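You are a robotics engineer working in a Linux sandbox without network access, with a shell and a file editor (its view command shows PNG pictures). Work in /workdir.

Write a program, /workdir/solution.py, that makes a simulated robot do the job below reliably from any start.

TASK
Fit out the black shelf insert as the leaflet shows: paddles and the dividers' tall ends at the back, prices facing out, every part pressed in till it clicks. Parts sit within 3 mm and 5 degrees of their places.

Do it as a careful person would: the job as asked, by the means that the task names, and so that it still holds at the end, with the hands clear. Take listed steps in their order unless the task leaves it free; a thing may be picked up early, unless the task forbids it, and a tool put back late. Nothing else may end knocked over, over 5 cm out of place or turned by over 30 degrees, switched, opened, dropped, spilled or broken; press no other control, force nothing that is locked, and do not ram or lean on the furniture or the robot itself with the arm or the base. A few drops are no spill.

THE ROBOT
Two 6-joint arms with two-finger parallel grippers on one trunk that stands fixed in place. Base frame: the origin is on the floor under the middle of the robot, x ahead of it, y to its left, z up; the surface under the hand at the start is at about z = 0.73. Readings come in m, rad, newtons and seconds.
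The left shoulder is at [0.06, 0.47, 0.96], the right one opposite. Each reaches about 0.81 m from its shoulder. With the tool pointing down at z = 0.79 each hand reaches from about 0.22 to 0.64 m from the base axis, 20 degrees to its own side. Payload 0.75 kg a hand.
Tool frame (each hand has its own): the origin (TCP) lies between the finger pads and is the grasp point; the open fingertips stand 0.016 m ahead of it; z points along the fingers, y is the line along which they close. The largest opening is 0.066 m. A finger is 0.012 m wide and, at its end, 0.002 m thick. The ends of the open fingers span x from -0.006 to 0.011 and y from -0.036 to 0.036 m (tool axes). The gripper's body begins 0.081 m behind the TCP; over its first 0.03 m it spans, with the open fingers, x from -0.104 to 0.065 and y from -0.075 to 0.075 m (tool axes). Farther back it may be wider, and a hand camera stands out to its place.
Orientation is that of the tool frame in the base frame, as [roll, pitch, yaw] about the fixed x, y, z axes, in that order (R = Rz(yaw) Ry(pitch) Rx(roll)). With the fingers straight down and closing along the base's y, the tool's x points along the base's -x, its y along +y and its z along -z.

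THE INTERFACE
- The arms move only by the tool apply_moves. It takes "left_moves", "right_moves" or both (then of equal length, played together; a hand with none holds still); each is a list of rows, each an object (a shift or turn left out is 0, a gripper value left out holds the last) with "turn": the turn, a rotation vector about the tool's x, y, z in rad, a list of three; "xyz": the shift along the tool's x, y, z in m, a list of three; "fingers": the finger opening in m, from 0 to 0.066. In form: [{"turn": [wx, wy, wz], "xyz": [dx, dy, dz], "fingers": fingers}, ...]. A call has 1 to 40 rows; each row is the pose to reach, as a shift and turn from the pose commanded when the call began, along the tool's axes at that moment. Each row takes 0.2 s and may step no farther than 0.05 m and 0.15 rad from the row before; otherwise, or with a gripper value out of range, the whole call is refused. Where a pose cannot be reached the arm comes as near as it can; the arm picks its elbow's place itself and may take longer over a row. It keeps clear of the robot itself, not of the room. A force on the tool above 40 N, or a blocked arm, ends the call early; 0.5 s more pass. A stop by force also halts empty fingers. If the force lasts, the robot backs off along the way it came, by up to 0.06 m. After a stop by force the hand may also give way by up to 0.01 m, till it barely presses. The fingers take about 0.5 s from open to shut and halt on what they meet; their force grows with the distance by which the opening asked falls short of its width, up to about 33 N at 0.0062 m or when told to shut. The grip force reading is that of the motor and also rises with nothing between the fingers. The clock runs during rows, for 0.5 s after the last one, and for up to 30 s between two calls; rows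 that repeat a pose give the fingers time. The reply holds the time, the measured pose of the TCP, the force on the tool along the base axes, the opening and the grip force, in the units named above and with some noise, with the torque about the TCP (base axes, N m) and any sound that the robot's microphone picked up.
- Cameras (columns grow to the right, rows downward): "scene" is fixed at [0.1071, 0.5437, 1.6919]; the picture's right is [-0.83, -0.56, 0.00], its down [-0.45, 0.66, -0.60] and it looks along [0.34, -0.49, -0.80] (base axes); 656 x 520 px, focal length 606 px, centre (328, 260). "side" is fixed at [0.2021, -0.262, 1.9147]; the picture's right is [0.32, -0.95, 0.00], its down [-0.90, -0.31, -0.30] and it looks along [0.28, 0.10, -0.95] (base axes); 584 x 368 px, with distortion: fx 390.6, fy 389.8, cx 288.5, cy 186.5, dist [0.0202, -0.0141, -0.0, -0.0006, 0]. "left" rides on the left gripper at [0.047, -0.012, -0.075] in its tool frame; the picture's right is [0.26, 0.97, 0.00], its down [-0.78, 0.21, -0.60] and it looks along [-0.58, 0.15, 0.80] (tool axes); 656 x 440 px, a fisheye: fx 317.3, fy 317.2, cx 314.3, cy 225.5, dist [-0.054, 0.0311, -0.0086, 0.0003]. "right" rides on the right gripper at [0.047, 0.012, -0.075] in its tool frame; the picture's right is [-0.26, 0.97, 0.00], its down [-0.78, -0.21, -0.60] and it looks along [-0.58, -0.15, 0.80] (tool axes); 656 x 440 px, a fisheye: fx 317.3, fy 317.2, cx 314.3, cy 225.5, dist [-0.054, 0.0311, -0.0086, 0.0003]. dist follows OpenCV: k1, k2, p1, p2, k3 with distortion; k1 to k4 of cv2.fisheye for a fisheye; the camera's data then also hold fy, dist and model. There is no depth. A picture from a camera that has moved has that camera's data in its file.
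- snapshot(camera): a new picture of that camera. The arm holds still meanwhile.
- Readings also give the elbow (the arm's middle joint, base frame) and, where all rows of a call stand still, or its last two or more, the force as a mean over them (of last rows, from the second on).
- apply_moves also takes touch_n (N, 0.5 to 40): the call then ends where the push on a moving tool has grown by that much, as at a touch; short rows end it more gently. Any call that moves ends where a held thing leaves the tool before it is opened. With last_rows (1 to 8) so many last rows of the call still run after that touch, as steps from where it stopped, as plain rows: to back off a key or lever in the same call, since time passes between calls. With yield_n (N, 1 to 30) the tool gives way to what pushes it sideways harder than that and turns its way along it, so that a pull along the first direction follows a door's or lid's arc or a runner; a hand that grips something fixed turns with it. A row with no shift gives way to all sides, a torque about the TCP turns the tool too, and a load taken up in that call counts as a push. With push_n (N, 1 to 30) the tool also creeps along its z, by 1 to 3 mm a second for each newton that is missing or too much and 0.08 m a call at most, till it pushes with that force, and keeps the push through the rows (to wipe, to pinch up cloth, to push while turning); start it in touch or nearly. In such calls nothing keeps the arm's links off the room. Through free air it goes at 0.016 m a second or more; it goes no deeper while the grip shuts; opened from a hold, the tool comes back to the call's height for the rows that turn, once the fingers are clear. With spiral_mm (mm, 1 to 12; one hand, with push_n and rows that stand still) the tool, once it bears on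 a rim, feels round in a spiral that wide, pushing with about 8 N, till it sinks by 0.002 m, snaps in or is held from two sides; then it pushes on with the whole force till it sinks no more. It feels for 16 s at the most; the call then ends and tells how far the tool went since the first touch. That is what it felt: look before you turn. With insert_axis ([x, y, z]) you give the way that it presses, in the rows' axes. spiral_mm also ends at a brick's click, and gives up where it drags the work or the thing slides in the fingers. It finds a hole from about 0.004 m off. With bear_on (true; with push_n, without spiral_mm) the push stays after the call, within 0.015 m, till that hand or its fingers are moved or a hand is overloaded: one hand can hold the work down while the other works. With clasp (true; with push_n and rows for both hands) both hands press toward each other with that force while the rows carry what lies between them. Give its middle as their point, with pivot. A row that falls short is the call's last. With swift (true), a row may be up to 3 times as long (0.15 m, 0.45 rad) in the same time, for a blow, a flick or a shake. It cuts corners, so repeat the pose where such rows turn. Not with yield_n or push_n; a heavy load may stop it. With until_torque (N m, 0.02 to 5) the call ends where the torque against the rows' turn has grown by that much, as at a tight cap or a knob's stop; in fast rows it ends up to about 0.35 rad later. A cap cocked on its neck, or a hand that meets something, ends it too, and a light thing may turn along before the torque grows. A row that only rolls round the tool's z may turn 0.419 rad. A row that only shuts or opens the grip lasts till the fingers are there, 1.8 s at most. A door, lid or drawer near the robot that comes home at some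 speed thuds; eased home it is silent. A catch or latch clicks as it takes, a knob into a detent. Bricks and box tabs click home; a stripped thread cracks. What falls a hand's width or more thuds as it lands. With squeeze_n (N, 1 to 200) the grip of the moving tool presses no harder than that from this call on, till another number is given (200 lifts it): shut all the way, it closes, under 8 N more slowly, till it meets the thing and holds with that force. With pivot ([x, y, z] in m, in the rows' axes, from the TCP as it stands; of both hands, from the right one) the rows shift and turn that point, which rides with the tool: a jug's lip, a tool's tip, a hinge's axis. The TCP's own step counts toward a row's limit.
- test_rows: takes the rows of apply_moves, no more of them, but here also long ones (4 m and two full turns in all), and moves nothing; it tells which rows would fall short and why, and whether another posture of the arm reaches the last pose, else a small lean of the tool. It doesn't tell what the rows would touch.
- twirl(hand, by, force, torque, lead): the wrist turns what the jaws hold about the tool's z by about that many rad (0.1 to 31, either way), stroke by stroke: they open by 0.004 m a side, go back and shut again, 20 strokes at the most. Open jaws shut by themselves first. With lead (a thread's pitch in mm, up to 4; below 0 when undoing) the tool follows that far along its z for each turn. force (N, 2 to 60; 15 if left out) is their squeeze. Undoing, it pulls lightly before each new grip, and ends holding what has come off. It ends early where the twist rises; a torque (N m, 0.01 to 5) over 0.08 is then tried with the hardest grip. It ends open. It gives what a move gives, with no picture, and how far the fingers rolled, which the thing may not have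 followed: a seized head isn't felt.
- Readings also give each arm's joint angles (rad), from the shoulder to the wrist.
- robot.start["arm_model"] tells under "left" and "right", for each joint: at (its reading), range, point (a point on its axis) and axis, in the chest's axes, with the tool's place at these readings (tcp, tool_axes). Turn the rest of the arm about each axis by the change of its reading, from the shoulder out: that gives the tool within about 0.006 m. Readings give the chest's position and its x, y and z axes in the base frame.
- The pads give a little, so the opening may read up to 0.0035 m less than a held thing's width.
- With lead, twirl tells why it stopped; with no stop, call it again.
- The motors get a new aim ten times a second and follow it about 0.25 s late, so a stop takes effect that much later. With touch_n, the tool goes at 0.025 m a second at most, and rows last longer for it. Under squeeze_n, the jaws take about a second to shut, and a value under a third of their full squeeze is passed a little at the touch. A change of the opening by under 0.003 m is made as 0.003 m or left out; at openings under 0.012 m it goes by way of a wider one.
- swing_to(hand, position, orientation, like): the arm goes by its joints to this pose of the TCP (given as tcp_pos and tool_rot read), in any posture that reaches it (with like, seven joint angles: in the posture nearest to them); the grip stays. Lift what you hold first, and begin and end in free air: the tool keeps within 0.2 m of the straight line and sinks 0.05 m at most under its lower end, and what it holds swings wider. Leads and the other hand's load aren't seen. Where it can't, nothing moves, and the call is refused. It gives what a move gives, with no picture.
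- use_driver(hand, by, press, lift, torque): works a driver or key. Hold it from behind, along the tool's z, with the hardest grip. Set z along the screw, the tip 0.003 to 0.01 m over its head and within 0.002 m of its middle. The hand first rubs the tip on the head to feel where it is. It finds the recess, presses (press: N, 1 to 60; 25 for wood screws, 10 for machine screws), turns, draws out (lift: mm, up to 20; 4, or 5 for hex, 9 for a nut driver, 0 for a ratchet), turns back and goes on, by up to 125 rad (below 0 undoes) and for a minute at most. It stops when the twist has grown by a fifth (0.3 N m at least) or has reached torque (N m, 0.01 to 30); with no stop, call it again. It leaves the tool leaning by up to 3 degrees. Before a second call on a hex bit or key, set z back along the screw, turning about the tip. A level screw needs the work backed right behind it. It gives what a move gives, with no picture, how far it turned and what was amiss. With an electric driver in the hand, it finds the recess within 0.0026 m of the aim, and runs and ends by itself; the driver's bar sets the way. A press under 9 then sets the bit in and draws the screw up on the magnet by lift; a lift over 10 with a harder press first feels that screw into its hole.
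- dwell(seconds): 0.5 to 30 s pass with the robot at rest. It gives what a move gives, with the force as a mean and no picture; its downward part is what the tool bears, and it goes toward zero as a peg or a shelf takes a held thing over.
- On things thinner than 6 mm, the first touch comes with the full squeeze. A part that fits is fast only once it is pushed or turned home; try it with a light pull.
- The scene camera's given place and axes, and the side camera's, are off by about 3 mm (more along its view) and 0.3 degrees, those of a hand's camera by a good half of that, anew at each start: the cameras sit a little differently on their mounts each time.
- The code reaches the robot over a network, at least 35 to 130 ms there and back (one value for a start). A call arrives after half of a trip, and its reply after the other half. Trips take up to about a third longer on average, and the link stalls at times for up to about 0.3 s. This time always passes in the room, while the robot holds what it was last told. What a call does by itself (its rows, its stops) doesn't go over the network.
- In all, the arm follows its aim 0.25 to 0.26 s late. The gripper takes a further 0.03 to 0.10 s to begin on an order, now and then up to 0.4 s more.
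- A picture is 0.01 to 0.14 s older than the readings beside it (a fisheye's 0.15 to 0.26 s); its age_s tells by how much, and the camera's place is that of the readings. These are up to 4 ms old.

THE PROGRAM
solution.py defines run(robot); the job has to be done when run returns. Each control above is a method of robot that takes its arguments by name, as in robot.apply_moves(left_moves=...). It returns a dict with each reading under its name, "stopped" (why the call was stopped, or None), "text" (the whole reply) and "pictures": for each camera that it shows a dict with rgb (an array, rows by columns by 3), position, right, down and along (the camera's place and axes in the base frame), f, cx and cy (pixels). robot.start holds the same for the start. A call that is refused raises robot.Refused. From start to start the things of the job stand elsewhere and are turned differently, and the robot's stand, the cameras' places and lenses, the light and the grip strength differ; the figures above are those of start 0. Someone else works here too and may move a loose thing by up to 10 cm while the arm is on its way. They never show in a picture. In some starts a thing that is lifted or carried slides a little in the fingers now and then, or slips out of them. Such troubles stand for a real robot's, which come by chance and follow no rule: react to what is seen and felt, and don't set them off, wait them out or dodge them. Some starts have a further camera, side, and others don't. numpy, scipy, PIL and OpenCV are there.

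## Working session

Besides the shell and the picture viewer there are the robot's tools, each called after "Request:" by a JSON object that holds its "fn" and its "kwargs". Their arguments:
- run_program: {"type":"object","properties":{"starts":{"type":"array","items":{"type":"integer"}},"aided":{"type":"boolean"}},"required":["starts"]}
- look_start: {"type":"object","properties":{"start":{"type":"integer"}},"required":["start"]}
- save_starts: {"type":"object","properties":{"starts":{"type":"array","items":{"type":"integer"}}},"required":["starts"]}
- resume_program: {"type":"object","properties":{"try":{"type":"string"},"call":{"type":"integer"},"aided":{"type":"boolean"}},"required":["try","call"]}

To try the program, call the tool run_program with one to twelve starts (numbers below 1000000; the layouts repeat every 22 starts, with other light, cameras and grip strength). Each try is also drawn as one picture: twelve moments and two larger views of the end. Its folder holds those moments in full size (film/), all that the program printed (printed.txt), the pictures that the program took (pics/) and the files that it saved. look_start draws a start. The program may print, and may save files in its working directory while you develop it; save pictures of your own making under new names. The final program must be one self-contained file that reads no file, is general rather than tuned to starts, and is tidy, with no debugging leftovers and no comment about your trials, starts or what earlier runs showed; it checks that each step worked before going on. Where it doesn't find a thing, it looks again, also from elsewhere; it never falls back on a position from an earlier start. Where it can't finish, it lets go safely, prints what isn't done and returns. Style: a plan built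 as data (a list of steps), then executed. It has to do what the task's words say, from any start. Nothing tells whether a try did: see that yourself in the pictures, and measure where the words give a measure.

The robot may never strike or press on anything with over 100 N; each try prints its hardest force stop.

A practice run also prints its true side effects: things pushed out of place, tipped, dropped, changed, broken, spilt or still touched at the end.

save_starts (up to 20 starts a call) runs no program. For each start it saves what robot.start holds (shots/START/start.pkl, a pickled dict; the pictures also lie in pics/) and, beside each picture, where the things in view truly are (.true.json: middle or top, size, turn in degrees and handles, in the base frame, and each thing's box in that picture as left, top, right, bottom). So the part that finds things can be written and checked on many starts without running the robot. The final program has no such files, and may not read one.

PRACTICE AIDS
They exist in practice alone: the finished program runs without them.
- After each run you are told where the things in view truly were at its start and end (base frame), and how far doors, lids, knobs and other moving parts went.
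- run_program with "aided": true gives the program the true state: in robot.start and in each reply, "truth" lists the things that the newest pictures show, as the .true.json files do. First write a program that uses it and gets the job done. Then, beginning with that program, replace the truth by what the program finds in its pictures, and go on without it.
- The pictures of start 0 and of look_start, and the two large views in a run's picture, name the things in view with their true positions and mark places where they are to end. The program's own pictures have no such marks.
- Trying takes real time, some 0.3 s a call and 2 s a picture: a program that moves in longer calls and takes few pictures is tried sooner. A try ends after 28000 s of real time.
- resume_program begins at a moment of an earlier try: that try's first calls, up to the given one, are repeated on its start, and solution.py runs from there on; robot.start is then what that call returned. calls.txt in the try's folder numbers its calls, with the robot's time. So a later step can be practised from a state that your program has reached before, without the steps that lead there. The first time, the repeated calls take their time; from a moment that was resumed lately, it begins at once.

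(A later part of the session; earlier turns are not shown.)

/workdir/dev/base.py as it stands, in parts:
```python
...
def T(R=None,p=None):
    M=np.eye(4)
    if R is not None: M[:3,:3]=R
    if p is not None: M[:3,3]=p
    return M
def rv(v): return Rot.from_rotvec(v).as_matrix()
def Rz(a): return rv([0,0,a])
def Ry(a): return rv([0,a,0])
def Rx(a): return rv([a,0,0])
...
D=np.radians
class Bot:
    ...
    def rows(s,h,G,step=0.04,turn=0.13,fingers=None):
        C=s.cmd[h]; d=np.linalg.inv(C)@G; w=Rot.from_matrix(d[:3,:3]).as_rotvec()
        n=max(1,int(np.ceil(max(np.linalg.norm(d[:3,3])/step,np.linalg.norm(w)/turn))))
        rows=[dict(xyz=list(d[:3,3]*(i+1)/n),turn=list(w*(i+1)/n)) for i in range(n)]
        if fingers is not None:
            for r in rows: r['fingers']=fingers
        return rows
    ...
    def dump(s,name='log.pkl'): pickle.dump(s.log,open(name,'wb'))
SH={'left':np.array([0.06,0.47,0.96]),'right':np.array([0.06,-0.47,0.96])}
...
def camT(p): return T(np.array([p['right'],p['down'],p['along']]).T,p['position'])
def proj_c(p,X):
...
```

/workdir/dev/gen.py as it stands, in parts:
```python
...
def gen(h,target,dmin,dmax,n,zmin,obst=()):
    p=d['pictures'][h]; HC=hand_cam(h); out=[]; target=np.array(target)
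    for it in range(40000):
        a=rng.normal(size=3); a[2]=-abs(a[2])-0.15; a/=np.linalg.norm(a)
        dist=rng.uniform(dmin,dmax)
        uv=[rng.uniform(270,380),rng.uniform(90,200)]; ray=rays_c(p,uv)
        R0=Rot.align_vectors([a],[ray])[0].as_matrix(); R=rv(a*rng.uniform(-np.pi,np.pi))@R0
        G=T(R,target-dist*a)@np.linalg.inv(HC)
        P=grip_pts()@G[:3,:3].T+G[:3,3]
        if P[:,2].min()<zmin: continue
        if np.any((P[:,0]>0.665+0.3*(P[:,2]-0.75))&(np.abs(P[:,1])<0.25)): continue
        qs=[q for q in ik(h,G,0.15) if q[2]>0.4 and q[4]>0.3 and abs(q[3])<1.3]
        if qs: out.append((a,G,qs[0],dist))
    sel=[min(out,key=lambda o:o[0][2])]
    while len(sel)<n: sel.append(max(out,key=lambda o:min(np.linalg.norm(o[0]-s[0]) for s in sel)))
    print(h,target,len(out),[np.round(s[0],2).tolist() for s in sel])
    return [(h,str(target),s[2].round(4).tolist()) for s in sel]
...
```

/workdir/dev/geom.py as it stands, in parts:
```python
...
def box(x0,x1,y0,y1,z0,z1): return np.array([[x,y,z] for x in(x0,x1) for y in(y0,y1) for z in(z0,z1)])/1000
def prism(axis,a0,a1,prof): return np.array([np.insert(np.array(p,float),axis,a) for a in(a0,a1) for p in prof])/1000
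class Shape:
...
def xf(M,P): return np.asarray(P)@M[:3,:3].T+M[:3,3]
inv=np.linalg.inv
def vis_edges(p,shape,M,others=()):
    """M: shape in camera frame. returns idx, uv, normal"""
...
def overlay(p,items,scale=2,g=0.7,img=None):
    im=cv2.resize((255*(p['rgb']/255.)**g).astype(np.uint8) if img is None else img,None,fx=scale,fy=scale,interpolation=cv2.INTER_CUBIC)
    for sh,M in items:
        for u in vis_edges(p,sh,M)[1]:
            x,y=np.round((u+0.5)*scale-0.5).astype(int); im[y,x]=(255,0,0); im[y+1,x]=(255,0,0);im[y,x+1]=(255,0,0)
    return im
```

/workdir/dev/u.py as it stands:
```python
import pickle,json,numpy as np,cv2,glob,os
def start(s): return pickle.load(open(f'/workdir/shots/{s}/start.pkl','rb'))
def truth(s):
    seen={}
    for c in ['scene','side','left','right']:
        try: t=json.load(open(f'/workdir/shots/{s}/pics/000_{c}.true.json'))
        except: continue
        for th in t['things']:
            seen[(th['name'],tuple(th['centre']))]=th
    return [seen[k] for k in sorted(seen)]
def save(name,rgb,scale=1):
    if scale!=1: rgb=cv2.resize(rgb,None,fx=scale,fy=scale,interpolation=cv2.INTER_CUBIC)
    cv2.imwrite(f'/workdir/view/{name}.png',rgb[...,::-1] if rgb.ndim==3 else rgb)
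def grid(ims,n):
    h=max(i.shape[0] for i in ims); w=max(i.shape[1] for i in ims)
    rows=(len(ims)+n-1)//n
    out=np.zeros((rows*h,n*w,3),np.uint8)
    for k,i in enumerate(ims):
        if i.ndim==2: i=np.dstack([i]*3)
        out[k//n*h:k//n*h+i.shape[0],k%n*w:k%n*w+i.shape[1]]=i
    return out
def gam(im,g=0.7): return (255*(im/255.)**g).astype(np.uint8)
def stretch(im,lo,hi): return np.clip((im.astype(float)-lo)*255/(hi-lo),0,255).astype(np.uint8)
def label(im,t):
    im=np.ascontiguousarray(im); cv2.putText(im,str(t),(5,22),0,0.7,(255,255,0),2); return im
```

View /workdir/view/a.png

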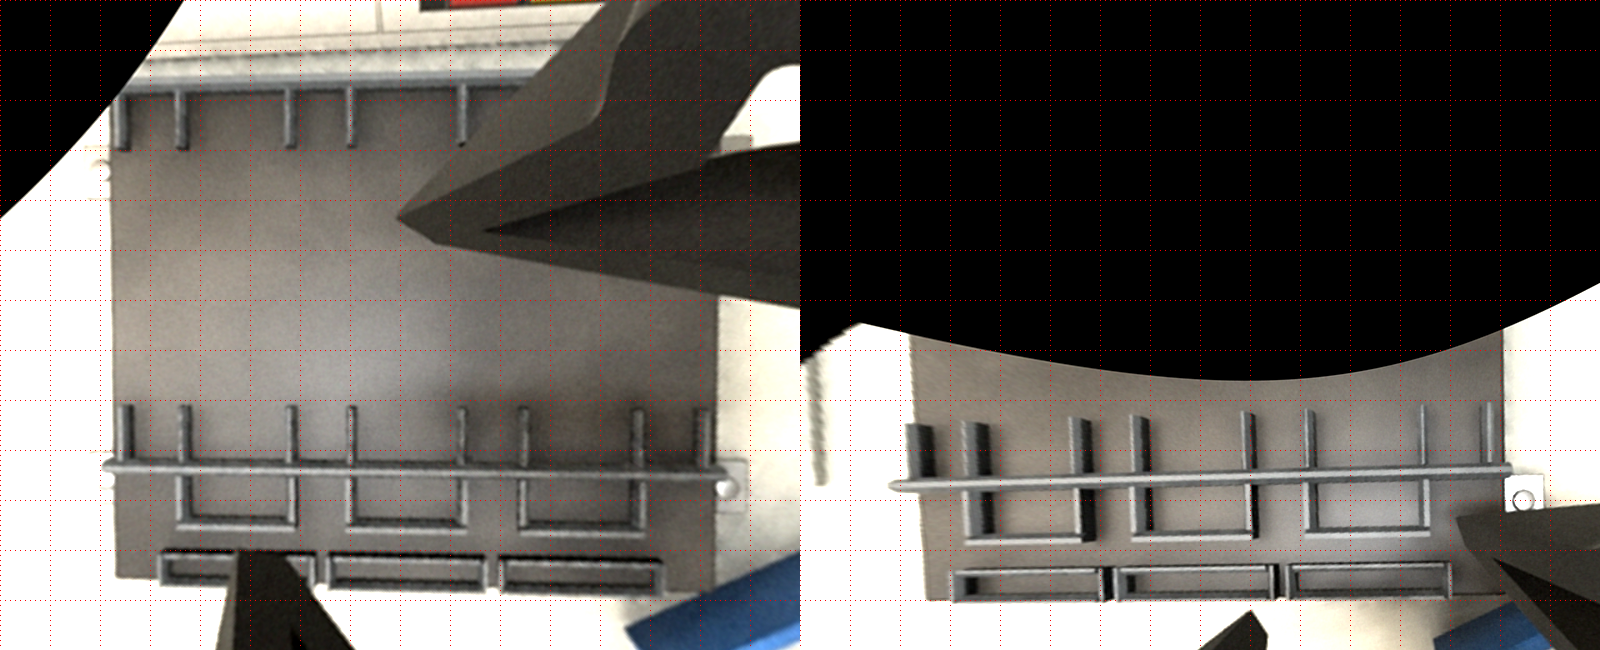

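```bash
cd /workdir/dev; cat > ba.py <<'E'
from u import *
from geom import *
from scipy.optimize import least_squares
L=pickle.load(open('geo0.pkl','rb'))
def P(i): return L[i][2]['pictures'][L[i][1]]
def delta(v): return T(rv(v[:3]),v[3:6])
def fmask(h):
    ims=[P(i)['rgb'].max(2) for i in range(2,59) if L[i][1]==h]
    m=np.percentile(ims,90,axis=0)<95
    return cv2.dilate(m.astype(np.uint8),np.ones((9,9),np.uint8))>0
FM={h:fmask(h) for h in SH}
def prep(p):
    if 'im' not in p: p['im']=cv2.GaussianBlur(np.sqrt(p['rgb'].astype(np.float32))*16,(0,0),0.6)
    return p['im']
def profile(p,uv,n,R):
    im=prep(p); s=np.arange(-R-1,R+1.01,0.5); t=np.stack([n[:,1],-n[:,0]],1); acc=0
    for k in(-1.5,0,1.5):
        q=(uv[:,None]+s[None,:,None]*n[:,None]+k*t[:,None]).astype(np.float32)
        acc=acc+cv2.remap(im,q[...,0],q[...,1],cv2.INTER_LINEAR,borderMode=cv2.BORDER_REPLICATE)/3
    return s[1:-1],(acc[:,2:]-acc[:,:-2])
def measure(p,uv,n,R,pol=None,thr=2.0):
    s,g=profile(p,uv,n,R); m=np.sqrt((g*g).mean(2))
    if pol is not None: m=np.where(pol[:,None]*g.sum(2)<0,0,m)
    pk=(m[:,1:-1]>=m[:,:-2])&(m[:,1:-1]>m[:,2:])&(m[:,1:-1]>thr)
    sc=np.where(pk,np.sqrt(np.minimum(m[:,1:-1],30))*np.exp(-0.5*(s[1:-1]/(0.6*R))**2),0); k=sc.argmax(1)+1; r=np.arange(len(uv))
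    a,b,c=m[r,k-1],m[r,k],m[r,k+1]; off=s[k]+0.25*(a-c)/np.minimum(a-2*b+c,-1e-6)
    return off,np.where(sc.max(1)>0,np.minimum(b,8)/8,0)
def edges(i,sh,M,polf=None,others=()):
    p=P(i) if isinstance(i,int) else i; idx,uv,n,hit=vis_edges(p,sh,M,others)
    ok=~FM[L[i][1]][uv[:,1].round().astype(int),uv[:,0].round().astype(int)] if isinstance(i,int) and i>1 else np.ones(len(uv),bool)
    pol=None
    if polf:
        d=polf(hit[1])-polf(hit[0]); pol=np.sign(d); ok&=np.abs(d)>0.15; pol=pol[ok]
    return p,idx[ok],uv[ok],n[ok],pol
def shift_init(i,sh,M,R=40,polf=None,rolls=(-.08,-.04,0,.04,.08),scales=(0.94,1,1.06)):
    p,idx,uv,n,pol=edges(i,sh,M,polf); im=cv2.GaussianBlur(prep(p),(0,0),1.5)
    gx=cv2.Sobel(im,cv2.CV_32F,1,0)/8; gy=cv2.Sobel(im,cv2.CV_32F,0,1)/8
    if i>1: gx[FM[L[i][1]]]=0; gy[FM[L[i][1]]]=0
    k=np.random.default_rng(0).permutation(len(uv))[:250]; uv,n,idx=uv[k],n[k],idx[k]; pol=None if pol is None else pol[k]
    c=uv.mean(0); sft=np.array([(a,b) for a in range(-R,R+1,2) for b in range(-R,R+1,2)]); best=(-1,)
    for r in rolls:
      for sc in scales:
        u=(uv-c)@Rz(r)[:2,:2].T*sc+c; q=(u[None]+sft[:,None]).astype(np.float32)
        g=cv2.remap(gx,q[...,0],q[...,1],cv2.INTER_NEAREST)*n[:,0,None]+cv2.remap(gy,q[...,0],q[...,1],cv2.INTER_NEAREST)*n[:,1,None]
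        g=np.sqrt((g*g).mean(2)) if pol is None else g.mean(2)*pol
        s=np.tanh(g/4).sum(1); j=s.argmax()
        if s[j]>best[0]: best=(s[j],u+sft[j])
    X=xf(M,sh.P[idx]); v=least_squares(lambda v:np.r_[(proj_c(p,xf(delta(v),X))-best[1]).ravel(),v[:3]*100,v[3:]*1000],np.zeros(6)).x
    return delta(v)@M
def adjust(build,par,free,views,Ms,R,polf=None,step=0.003,its=1,cm=None):
    for it in range(its):
        sh=Shape(build(par),step); rows=[];rhs=[];nv=len(views); dP=[]
        for k in free:
            q=dict(par); q[k]+=0.01; V=np.vstack([v[0] if isinstance(v,tuple) else v for v in build(q)]); dP.append((V-sh.V)/0.01)
        tot=[]
        for a,i in enumerate(views):
            M=Ms[a]; p,idx,uv,n,pol=edges(i,sh,M,polf)
            if len(idx)<5: tot.append(0); continue
            off,w=measure(p,uv,n,R,pol); X=xf(M,sh.P[idx])
            g=np.stack([((proj_c(p,X+1e-5*e)-uv)*n).sum(1)/1e-5 for e in np.eye(3)],1)
            J=np.zeros((len(idx),6*nv+len(free))); J[:,6*a:6*a+3]=np.cross(X,g); J[:,6*a+3:6*a+6]=g
            for b,d in enumerate(dP):
                dd=d[sh.A[idx]]*(1-sh.F[idx,None])+d[sh.B[idx]]*sh.F[idx,None]; J[:,6*nv+b]=(g*(dd@M[:3,:3].T)).sum(1)
            rows.append(np.c_[J,off,w]); tot.append(round(float(((np.abs(off)<0.7)&(w>0)).mean()),2))
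        A=np.vstack(rows); J,r,w0=A[:,:-2],A[:,-2],A[:,-1]; x=np.zeros(J.shape[1])
        pr=np.r_[np.tile([1e2]*3+[1e4]*3,nv),[1.]*len(free)]
        for _ in range(4):
            w=w0/(1+((r-J@x)/(0.25*R))**2); x=np.linalg.solve((J.T*w)@J+np.diag(pr),J.T@(w*r))
        for a in range(nv): Ms[a]=delta(x[6*a:6*a+6])@Ms[a]
        for b,k in enumerate(free): par[k]+=x[6*nv+b]
    print(R,tot,{k:round(float(par[k]),2) for k in free})
E
cat > m_ins.py <<'E'
from ba import *
par=dict(W=125,xf=-131,xb=82,H=16,p=71,g=20.5,t=4,h=5,r=2.5,xi=75.5,rt=5,rh=8,rr=3,rl=22,dg=10.5,s0=-99,st=3.5,sh=6,sr=2.5,sg=20.5,t0=-125,t1=-116,tt=3,th=8,tr=2,tg=29.5)
def house(c,t,h,r): return [(c-t/2,0),(c+t/2,0),(c+t/2,h),(c,h+r),(c-t/2,h)]
def build(q):
    q=type('o',(),q); S=[(box(q.xf,q.xb,-q.W,q.W,-q.H,0),0)]
    for s in(-1,1): S.append((prism(1,-q.W,q.W,house(s*(q.xi+q.rt/2),q.rt,q.rh,q.rr)),1))
    ys=[k*q.p+s*(q.g+q.t/2) for k in(-1,0,1) for s in(-1,1)]+[s*(1.5*q.p+q.dg+q.t/2) for s in(-1,1)]
    for y in ys:
        for s in(-1,1): S.append((prism(0,s*(q.xi-q.rl),s*(q.xi+1),house(y,q.t,q.h,q.r)),1))
    for k in(-1,0,1):
        c=k*q.p
        S.append((prism(1,c-q.sg-q.st,c+q.sg+q.st,house(q.s0-q.st/2,q.st,q.sh,q.sr)),1))
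        for s in(-1,1):
            S.append((prism(0,q.s0,-q.xi-1,house(c+s*(q.sg+q.st/2),q.st,q.sh,q.sr)),1))
            S.append((prism(0,q.t0-q.tt,q.t1+q.tt,house(c+s*(q.tg+q.tt/2),q.tt,q.th,q.tr)),1))
        for x in(q.t0-q.tt/2,q.t1+q.tt/2): S.append((prism(1,c-q.tg,c+q.tg,house(x,q.tt,q.th,q.tr)),1))
    return S
def polf(h):
    d,n,m=h; return np.where(np.isinf(d),2,np.where(m==1,0.1+1.2*n[:,2],0.1+0.4*n[:,2]))
if __name__=='__main__':
    W=T(None,[0.59,-0.02,0.746]); views=[2,3,4,5,6,7,8,9,10,11,13,14,34,35,36,37,38,40]
    sh=Shape(build(par),0.004); Ms=[shift_init(i,sh,inv(camT(P(i)))@W,polf=polf) for i in views]
    for R in(8,5,3): adjust(build,par,[],views,Ms,R,polf,0.004,2)
    pickle.dump((par,views,Ms),open('ins.pkl','wb'))
    save('a',grid([overlay(P(i),[(sh,M)],1)[:300,80:560] for i,M in list(zip(views,Ms))[:12]],3))
E
time python3 m_ins.py
```

```text
8 [0.32, 0.27, 0.33, 0.29, 0.32, 0.24, 0.37, 0.37, 0.37, 0.24, 0.26, 0.34, 0.22, 0.09, 0.21, 0.3, 0.22, 0.4] {}
5 [0.39, 0.3, 0.35, 0.3, 0.36, 0.35, 0.42, 0.44, 0.4, 0.35, 0.31, 0.47, 0.29, 0.23, 0.29, 0.38, 0.47, 0.51] {}
3 [0.41, 0.34, 0.39, 0.35, 0.39, 0.48, 0.45, 0.43, 0.46, 0.38, 0.37, 0.47, 0.34, 0.27, 0.29, 0.38, 0.47, 0.59] {}
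real	0m11.986s
user	0m17.610s
sys	0m1.324s
```

View /workdir/view/a.png

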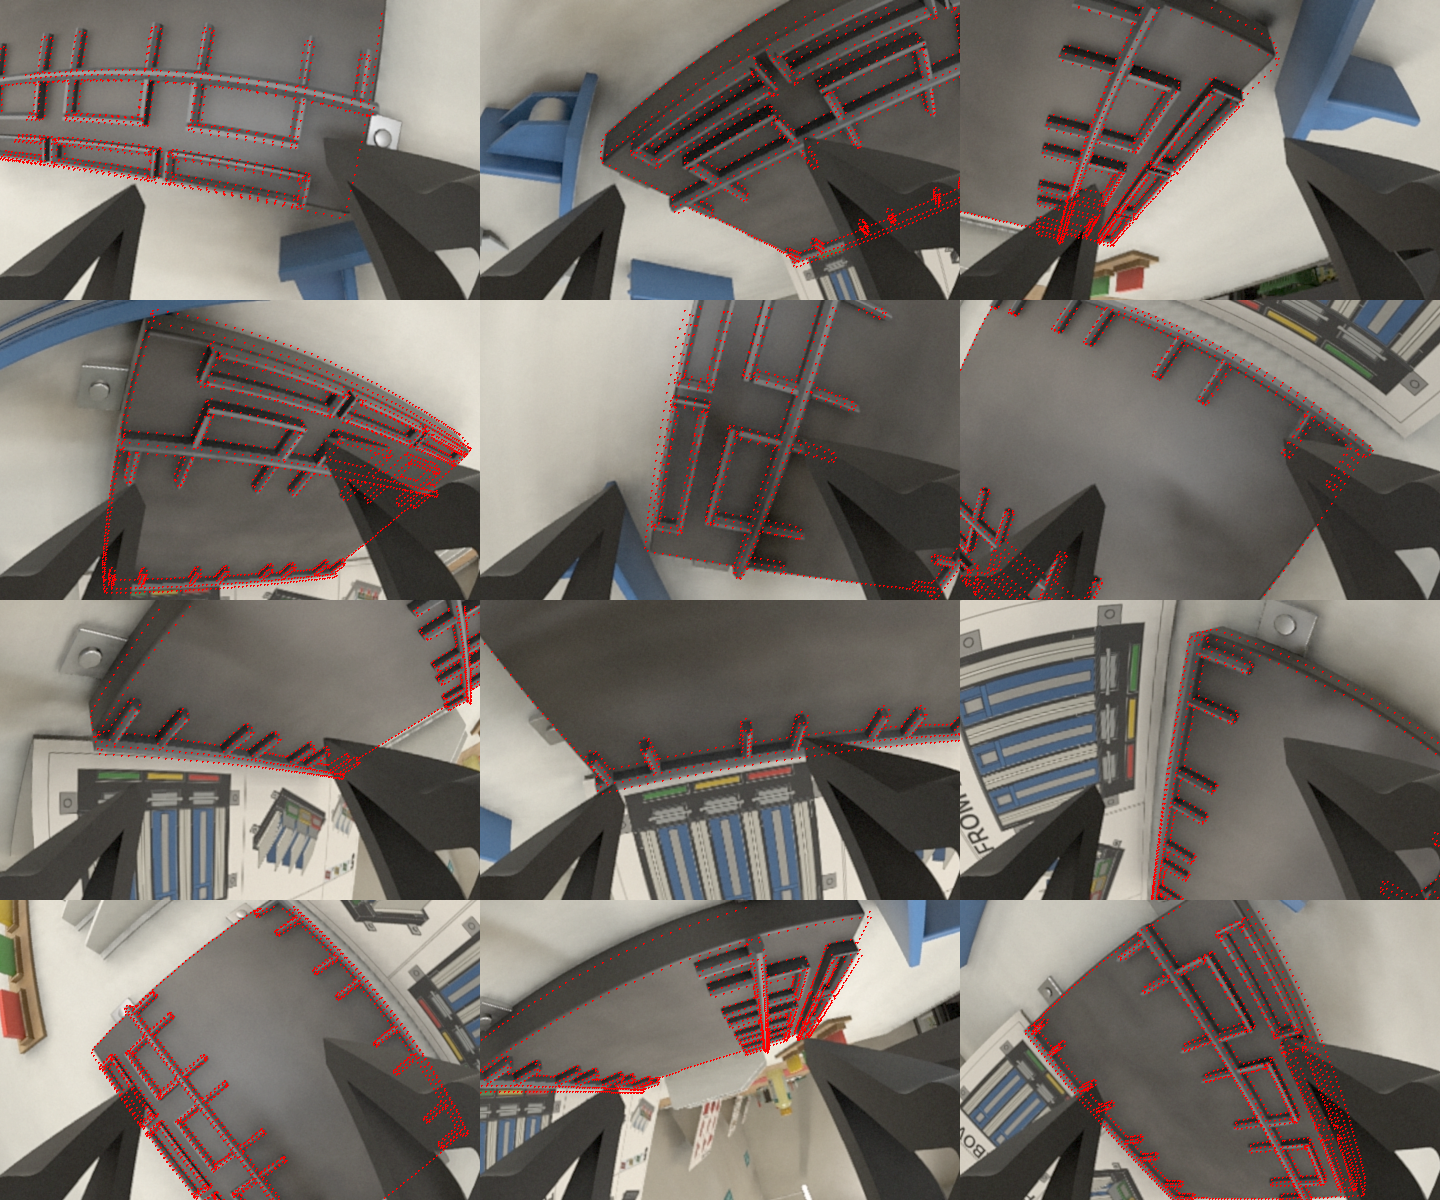

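```bash
cd /workdir/dev; cat > m_ins2.py <<'E'
from m_ins import *
par,views,Ms=pickle.load(open('ins.pkl','rb'))
par['xf']=-128.5; par['H']=20; par['t0']=-123.5
free=[k for k in par if k not in('W',)]
for R in(5,4,3,3,2,2): adjust(build,par,free,views,Ms,R,polf,0.004,3)
pickle.dump((par,views,Ms),open('ins2.pkl','wb'))
sh=Shape(build(par),0.003)
for i,M in zip(views,Ms):
    W=camT(P(i))@M; print(i,W[:3,3],np.degrees(Rot.from_matrix(W[:3,:3]).as_rotvec()).round(1))
save('a',grid([overlay(P(i),[(sh,Ms[views.index(i)])],3,img=stretch(P(i)['rgb'],0,150))[y*3:y*3+480,x*3:x*3+750] for i,x,y in((3,200,20),(5,170,10),(4,160,10),(8,130,80))],2))
E
python3 m_ins2.py | tail -20
```

```text
2 [0.65, 0.78, 0.67, 0.72, 0.71, 0.77, 0.76, 0.9, 0.72, 0.62, 0.62, 0.83, 0.53, 0.25, 0.71, 0.74, 0.68, 0.85] {'xf': -128.6, 'xb': 79.8, 'H': 21.16, 'p': 70.02, 'g': 20.47, 't': 4.04, 'h': 4.51, 'r': 3.22, 'xi': 75.37, 'rt': 6.26, 'rh': 4.96, 'rr': 3.78, 'rl': 22.32, 'dg': 10.56, 's0': -101.37, 'st': 2.31, 'sh': 6.68, 'sr': 1.34, 'sg': 22.33, 't0': -126.69, 't1': -115.45, 'tt': 1.49, 'th': 6.71, 'tr': 1.19, 'tg': 31.14}
2 [0.65, 0.77, 0.67, 0.72, 0.7, 0.77, 0.75, 0.9, 0.72, 0.62, 0.63, 0.83, 0.53, 0.25, 0.71, 0.74, 0.68, 0.85] {'xf': -128.6, 'xb': 79.81, 'H': 21.16, 'p': 70.03, 'g': 20.47, 't': 4.04, 'h': 4.51, 'r': 3.21, 'xi': 75.37, 'rt': 6.26, 'rh': 4.96, 'rr': 3.78, 'rl': 22.32, 'dg': 10.56, 's0': -101.37, 'st': 2.31, 'sh': 6.68, 'sr': 1.34, 'sg': 22.33, 't0': -126.69, 't1': -115.45, 'tt': 1.49, 'th': 6.7, 'tr': 1.2, 'tg': 31.15}
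2 [ 0.5876 -0.0149  0.7451] [-2.4 -1.7  1.2]
3 [ 0.5966 -0.0189  0.7552] [-1.6 -2.5  1.1]
4 [ 0.5842 -0.0168  0.738 ] [-3.5 -0.8  1.1]
5 [ 0.5902 -0.0145  0.7428] [-2.3 -0.8  1.6]
6 [ 0.5924 -0.0252  0.7469] [-2.3 -2.1  0.2]
7 [ 0.5875 -0.0187  0.7389] [-2.8 -1.3  0.3]
8 [ 0.5865 -0.0155  0.7381] [-2.9 -0.1  1.2]
9 [ 0.595  -0.0177  0.7471] [-2.  -1.9  1. ]
10 [ 0.5914 -0.0152  0.7427] [-2.9 -1.3  0.4]
11 [ 0.5898 -0.0226  0.7417] [-2.8 -1.4 -0. ]
13 [ 0.5775 -0.0118  0.7358] [-2.9  0.5  2.1]
14 [ 0.5984 -0.0159  0.7519] [-2.2 -2.1  0.8]
34 [ 0.5932 -0.0077  0.7437] [-0.1  2.9  2.4]
35 [ 0.5831 -0.0086  0.7553] [0.2 2.7 1.9]
36 [0.6052 0.0053 0.7455] [0.4 1.1 3.9]
37 [ 0.5959 -0.001   0.7433] [0.2 2.1 3.1]
38 [ 0.5934 -0.015   0.7501] [-0.7  3.1  1.9]
40 [ 0.6013 -0.0048  0.7466] [-0.3  1.7  3.3]
```

View /workdir/view/a.png

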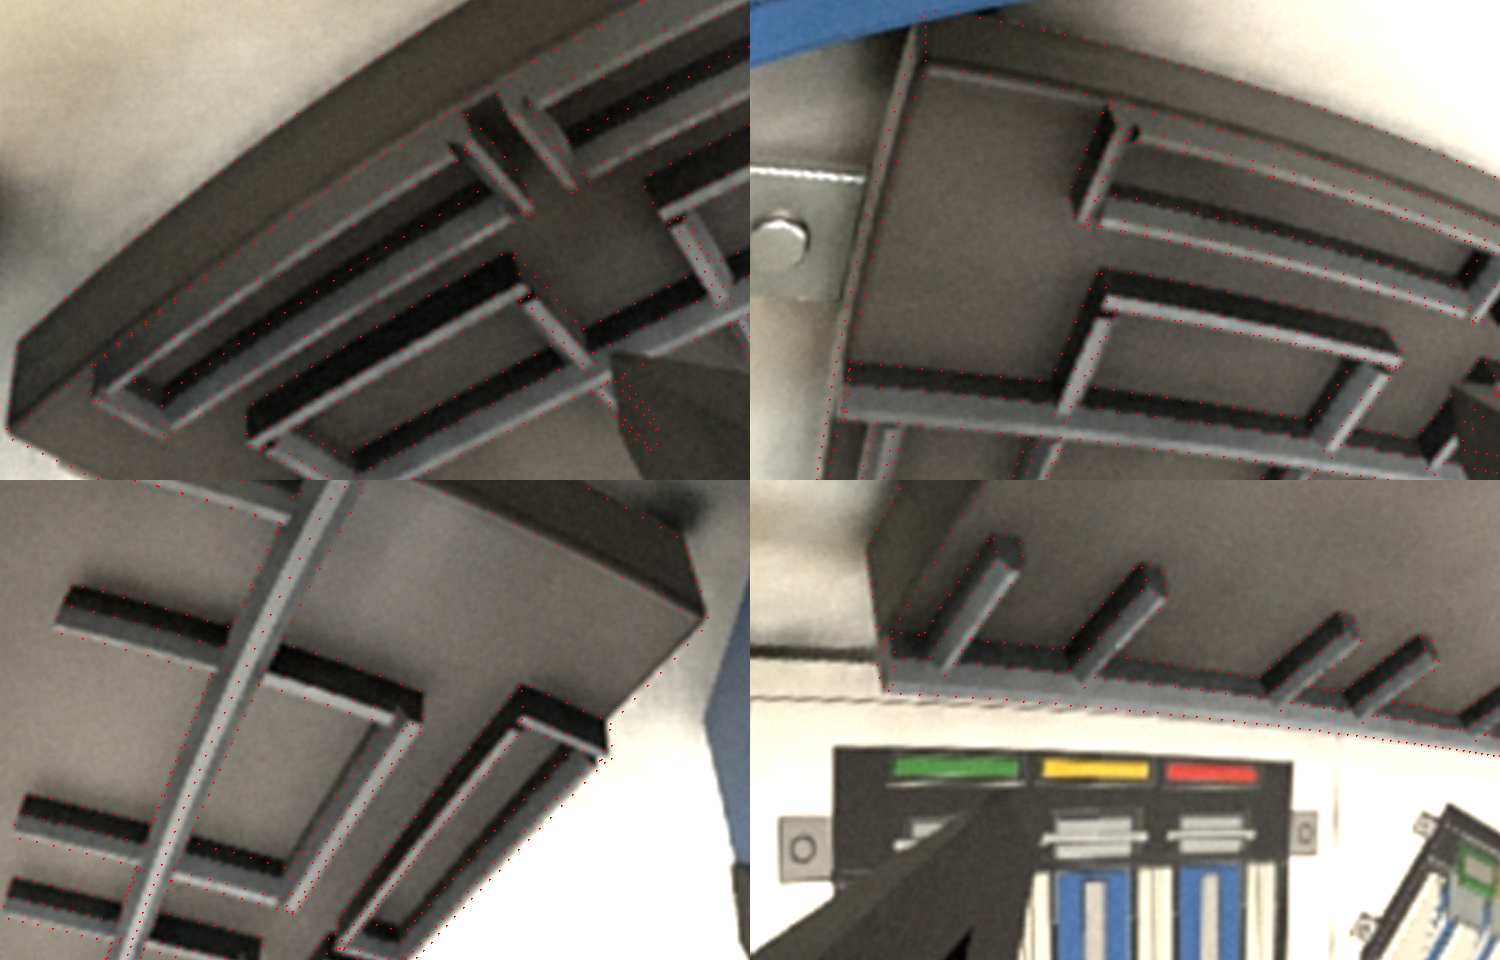

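```bash
cd /workdir/dev; cat > m_ins3.py <<'E'
from m_ins import *
_,views,Ms=pickle.load(open('ins2.pkl','rb'))
k=views.index(35); views.pop(k); Ms.pop(k)
par=dict(W=125,xf=-128.6,xb=80.5,H=20.5,p=70,g=20.5,t=4,h=4.5,r=7.5,f=0.6,xi=75.5,rt=6,rh=5,rr=8.5,rf=1.5,rl=22.3,dg=10.5,s0=-99.8,st=3.6,sh=4.5,sr=8,sf=1,sg=20.7,t0=-125,t1=-117,tt=3,th=4.5,tr=7.8,tf=0.8,tg=29.5,Wr=125)
def house(c,t,h,r,f): return [(c-t/2,0),(c+t/2,0),(c+t/2,h),(c+f/2,r),(c-f/2,r),(c-t/2,h)]
def wall(c,s,t,h,r,f): return [(c,0),(c+s*t,0),(c+s*t,r),(c+s*(t-f),r),(c,h)]
def build(q):
    q=type('o',(),q); S=[(box(q.xf,q.xb,-q.W,q.W,-q.H,0),0)]
    for s in(-1,1): S.append((prism(1,-q.Wr,q.Wr,house(s*(q.xi+q.rt/2),q.rt,q.rh,q.rr,q.rf)),1))
    ys=[k*q.p+s*(q.g+q.t/2) for k in(-1,0,1) for s in(-1,1)]+[s*(1.5*q.p+q.dg+q.t/2) for s in(-1,1)]
    for y in ys:
        for s in(-1,1): S.append((prism(0,s*(q.xi-q.rl),s*(q.xi+2),house(y,q.t,q.h,q.r,q.f)),1))
    for k in(-1,0,1):
        c=k*q.p
        S.append((prism(1,c-q.sg-q.st,c+q.sg+q.st,wall(q.s0,-1,q.st,q.sh,q.sr,q.sf)),1))
        for s in(-1,1):
            S.append((prism(0,q.s0,-q.xi-3,wall(c+s*q.sg,s,q.st,q.sh,q.sr,q.sf)),1))
            S.append((prism(0,q.t0-q.tt,q.t1+q.tt,wall(c+s*q.tg,s,q.tt,q.th,q.tr,q.tf)),1))
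        for x,s in((q.t0,-1),(q.t1,1)): S.append((prism(1,c-q.tg,c+q.tg,wall(x,s,q.tt,q.th,q.tr,q.tf)),1))
    return S
if __name__=='__main__':
    free=[k for k in par if k not in('p','f','rf','sf','tf')]
    for R in(3,2): adjust(build,par,free,views,Ms,R,polf,0.004,3)
    adjust(build,par,free+['f','rf','sf','tf'],views,Ms,2,polf,0.004,4)
    pickle.dump((par,views,Ms),open('ins3.pkl','wb'))
    sh=Shape(build(par),0.001)
    save('a',grid([overlay(P(i),[(sh,Ms[views.index(i)])],5,img=stretch(P(i)['rgb'],0,150))[y*5:y*5+480,x*5:x*5+750] for i,x,y in((3,260,60),(5,270,40),(4,260,70),(6,240,130))],2))
E
python3 m_ins3.py | tail -1
```

```text
2 [0.76, 0.82, 0.75, 0.76, 0.7, 0.82, 0.76, 0.78, 0.73, 0.72, 0.65, 0.81, 0.59, 0.58, 0.76, 0.74, 0.69] {'W': 124.93, 'xf': -128.44, 'xb': 80.33, 'H': 21.49, 'g': 20.43, 't': 4.14, 'h': 4.46, 'r': 6.93, 'xi': 75.4, 'rt': 6.21, 'rh': 4.91, 'rr': 7.93, 'rl': 22.4, 'dg': 10.59, 's0': -99.53, 'st': 4.13, 'sh': 3.79, 'sr': 6.81, 'sg': 20.53, 't0': -125.04, 't1': -117.04, 'tt': 3.15, 'th': 4.03, 'tr': 6.88, 'tg': 29.52, 'Wr': 125.62, 'f': 1.75, 'rf': 2.33, 'sf': 2.35, 'tf': 1.54}
```

View /workdir/view/a.png

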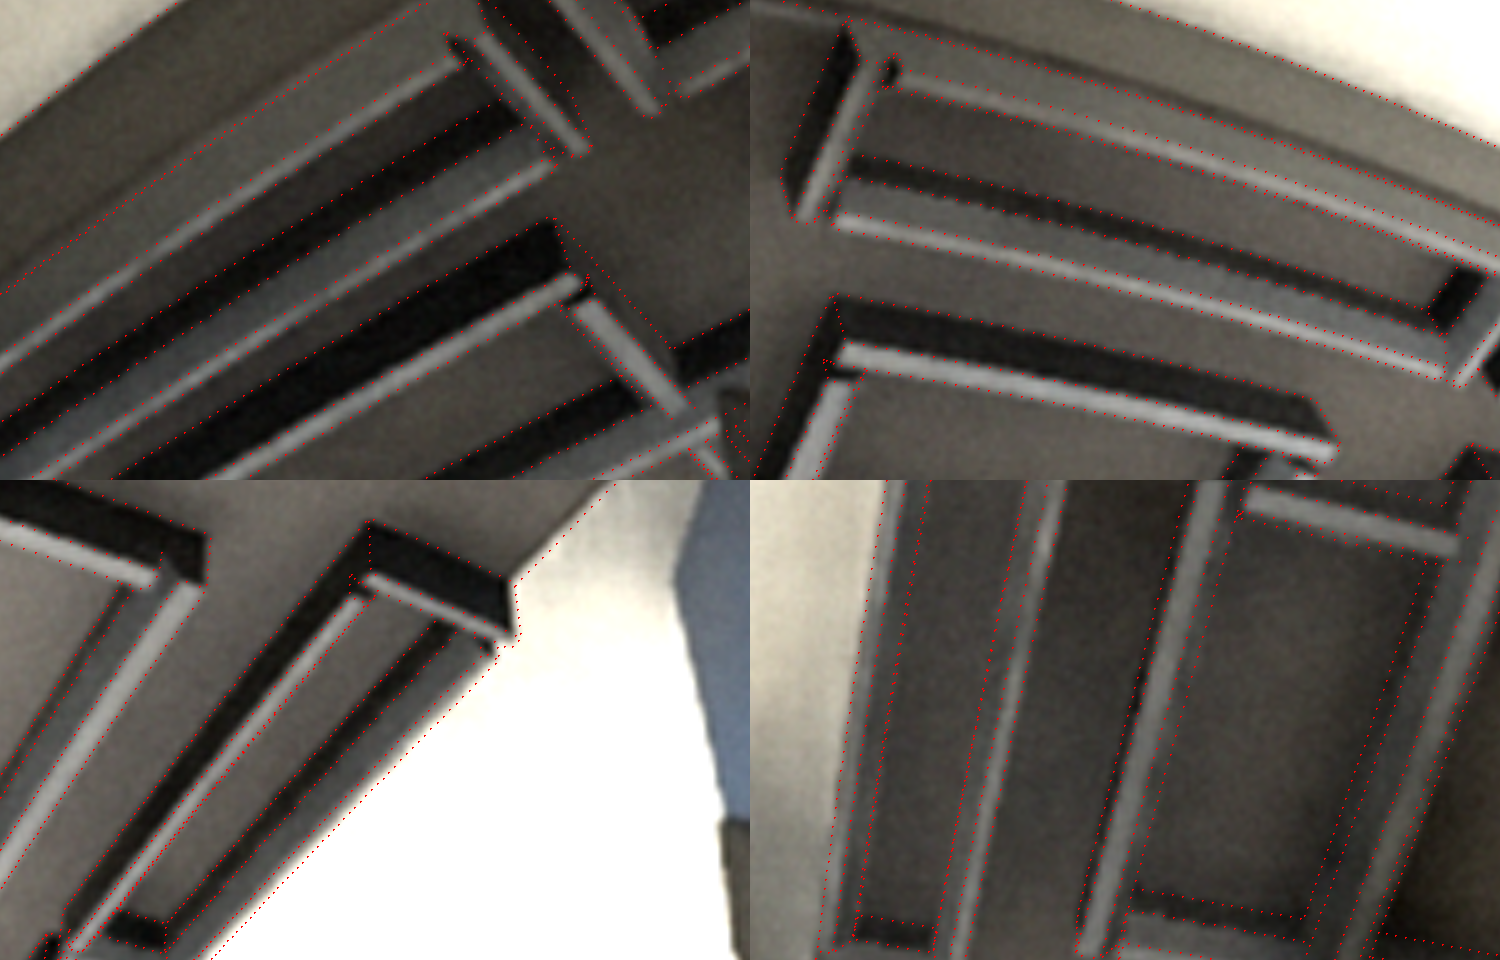

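```bash
cd /workdir/dev; cat > m_parts.py <<'E'
from ba import *
import sys
def track(q):
    q=type('o',(),q)
    S=[box(-75,75,-q.w,q.w,0,q.b),box(q.p0,q.p1,-q.pw,q.pw,1,q.H)]
    for s in(-1,1): S.append(prism(1,s*q.r0,s*q.r1,[(q.p1-1,1),(q.rx,1),(q.rx,q.rz),(q.rtx,q.rtz),(q.p1-1,q.rtz)]))
    return S
def stop(q):
    q=type('o',(),q)
    return [box(-q.fx,q.fx,-q.fy,q.fy,0,q.fh),box(q.c-q.t,q.c+q.t,-29,29,q.z0,q.H)]
def divider(q):
    q=type('o',(),q)
    return [box(-75,75,-q.w,q.w,0,q.b),prism(1,-q.t,q.t,[(q.x0,1),(q.x1,1),(q.x1,q.H),(q.k,q.H),(q.x0,q.h)])]
def tag(q):
    q=type('o',(),q)
    return [box(-q.t,q.t,-29,29,0,q.H)]
def lying(c,yaw,tilt,H,axis,side,flip):
    # truth frame: x width, y long(track/divider) ; own frame X=truth y
    R=Rz(D(yaw+90+flip))@(Rx(side*D(tilt)) if axis==0 else Ry(side*D(tilt)))
    return T(R,c)@T(None,[0,0,-H/2000])
def score(i,sh,M):
    p,idx,uv,n,_=edges(i,sh,M); off,w=measure(p,uv,n,3); return ((np.abs(off)<1.2)*w).sum()/(len(w)+5)
def init(build,par,groups,axis,H):
    sh=Shape(build(par),0.002); views=[];Ms=[]
    for vs,c,yaw,tilt in groups:
        best=None
        for side in((1,-1) if tilt else (1,)):
            for flip in(0,180):
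                W=lying(c,yaw,tilt,H,axis,side,flip); m=[shift_init(i,sh,inv(camT(P(i)))@W,R=44,rolls=(-.05,0,.05),scales=(.95,1,1.05)) for i in vs]
                adjust(build,dict(par),[],vs,m,6,step=0.002,its=3,quiet=True); s=np.mean([score(i,sh,M) for i,M in zip(vs,m)])
                if best is None or s>best[0]: best=(s,side,flip,m)
        print(vs,best[:3]); views+=vs; Ms+=best[3]
    return views,Ms
K={'track':(track,dict(w=20,b=7,p0=45,p1=51,pw=18,H=58,r0=9,r1=12,rx=73,rz=20,rtx=52,rtz=44),[([15,16,17,18,20,3],[0.441,-0.196,0.75],-155,91),([21,22,23,24],[0.665,-0.298,0.75],-83,91)],0,58),
 'stop':(stop,dict(fx=8.5,fy=20,fh=7,c=0,t=2,z0=9,H=52),[([25,26,27,28,29],[0.431,-0.34,0.736],42,99),([30,31,32,33],[0.522,-0.353,0.736],-83,99)],1,52),
 'divider':(divider,dict(w=10,b=4,t=2,x0=-73,x1=73,H=60,k=-30,h=28),[([41,43,44,45,46],[0.638,0.382,0.736],74,98),([47,48,50],[0.59,0.195,0.76],-90,0)],0,60),
 'tag':(tag,dict(t=3.5,H=38),[([51,53,54,55,56],[0.43,0.3,0.757],-107,0)],0,38)}
def crop(i,sh,M,w=375,h=300):
    im=overlay(P(i),[(sh,M)],2,1.0); c=proj_c(P(i),xf(M,sh.P)).mean(0)*2; x=int(np.clip(c[0]-w/2,0,im.shape[1]-w)); y=int(np.clip(c[1]-h/2,0,im.shape[0]-h)); return label(im[y:y+h,x:x+w],i)
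if __name__=='__main__':
  out=[]
  for k in sys.argv[1:]:
    build,par,groups,axis,H=K[k]; views,Ms=init(build,par,groups,axis,H)
    for R in(6,4,3,2): adjust(build,par,list(par) if k!='tag' else ['t'],views,Ms,R,step=0.002,its=3,quiet=R>2)
    pickle.dump((par,views,Ms),open(k+'.pkl','wb')); sh=Shape(build(par),0.002)
    out+=[crop(i,sh,M) for i,M in zip(views,Ms)][:8]
  save('a',grid(out,4))
E
sed -i 's/its=1,cm=None):/its=1,quiet=False):/; s/^    print(R,tot/    if not quiet: print(R,tot/' ba.py; python3 m_parts.py track stop
```

```text
[15, 16, 17, 18, 20, 3] (np.float32(0.6742528), -1, 180)
[21, 22, 23, 24] (np.float32(0.6418147), -1, 180)
2 [0.84, 0.88, 0.82, 0.79, 0.82, 0.69, 0.82, 0.82, 0.55, 0.54] {'w': 19.83, 'b': 6.21, 'p0': 41.92, 'p1': 46.68, 'pw': 18.53, 'H': 58.08, 'r0': 9.49, 'r1': 9.49, 'rx': 69.18, 'rz': 26.92, 'rtx': 48.12, 'rtz': 46.12}
[25, 26, 27, 28, 29] (np.float32(0.5929395), -1, 0)
[30, 31, 32, 33] (np.float32(0.5663953), 1, 180)
2 [0.8, 0.69, 0.4, 0.84, 0.8, 0.86, 0.82, 0.77, 0.58] {'fx': 8.24, 'fy': 20.11, 'fh': 8.37, 'c': 0.0, 't': 1.4, 'z0': 8.67, 'H': 51.26}
```

View /workdir/view/a.png

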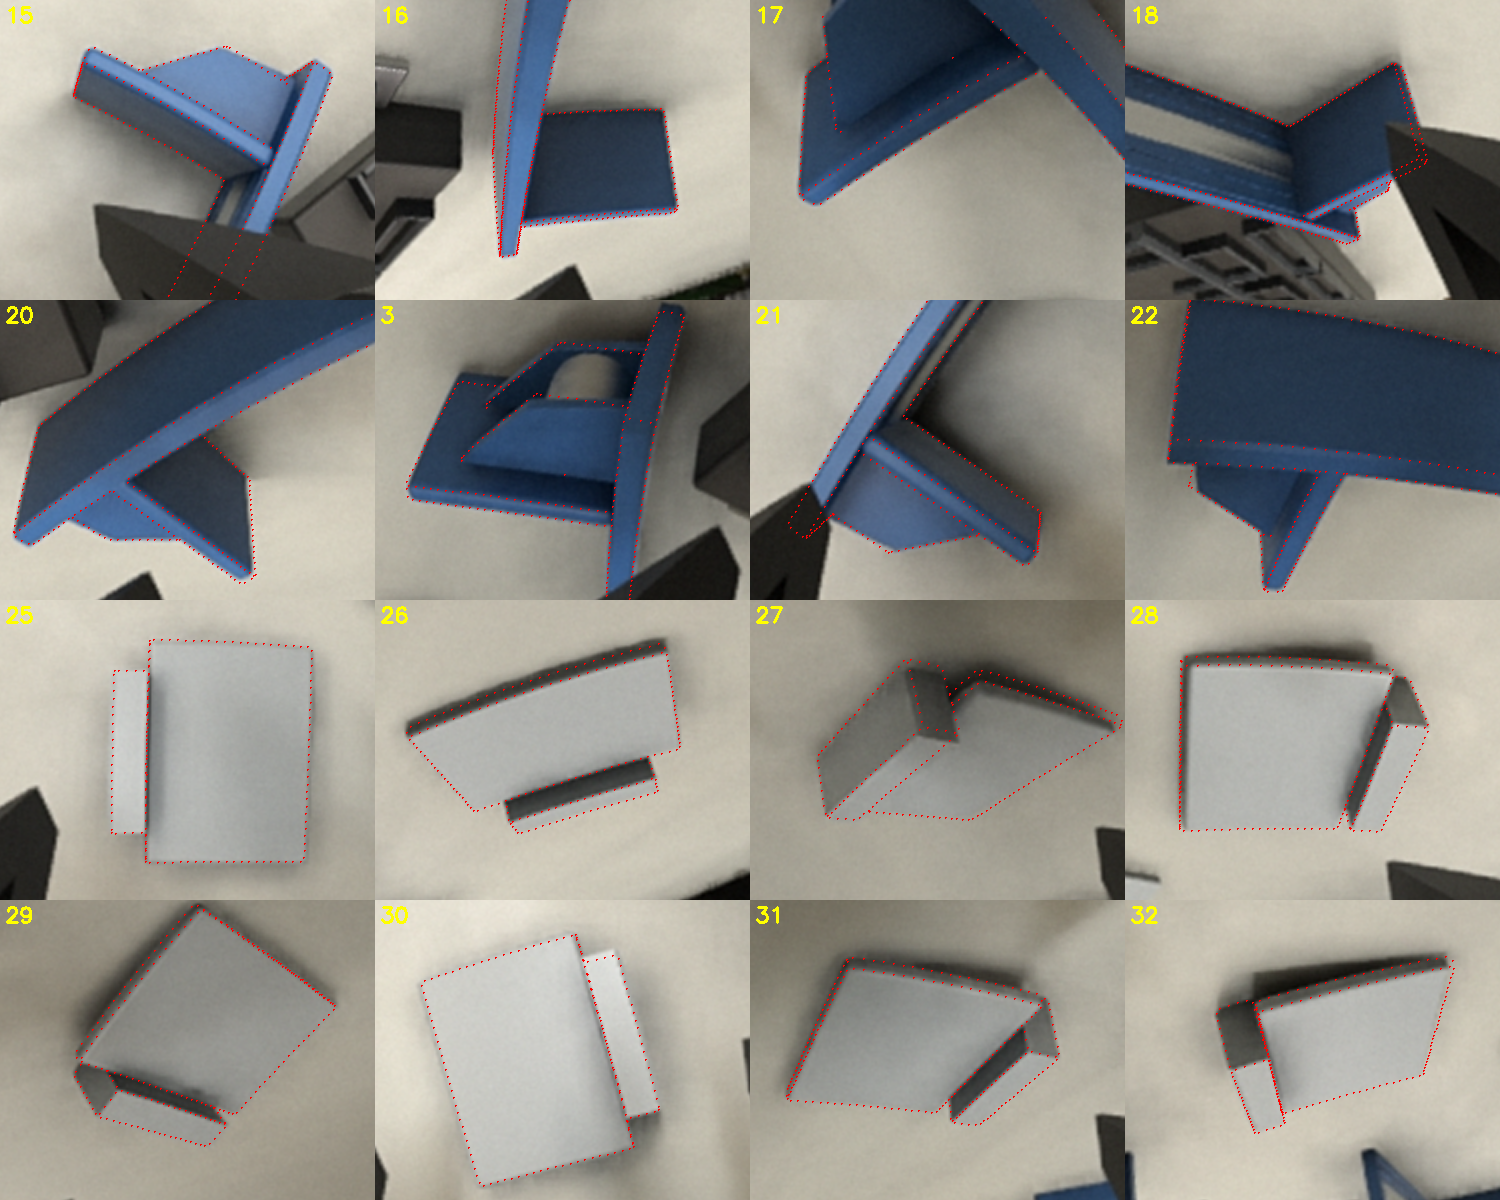

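```bash
cd /workdir/dev; python3 m_parts.py divider tag
```

```text
[41, 43, 44, 45, 46] (np.float32(0.58718115), -1, 180)
[47, 48, 50] (np.float32(0.5779679), 1, 0)
2 [0.83, 0.86, 0.64, 0.41, 0.73, 0.49, 0.79, 0.69] {'w': 9.11, 'b': 3.9, 't': 1.85, 'x0': -75.01, 'x1': 74.21, 'H': 59.3, 'k': -30.27, 'h': 29.37}
[51, 53, 54, 55, 56] (np.float32(0.8369257), 1, 180)
2 [0.91, 0.82, 0.86, 0.88, 0.74] {'t': 3.37}
```

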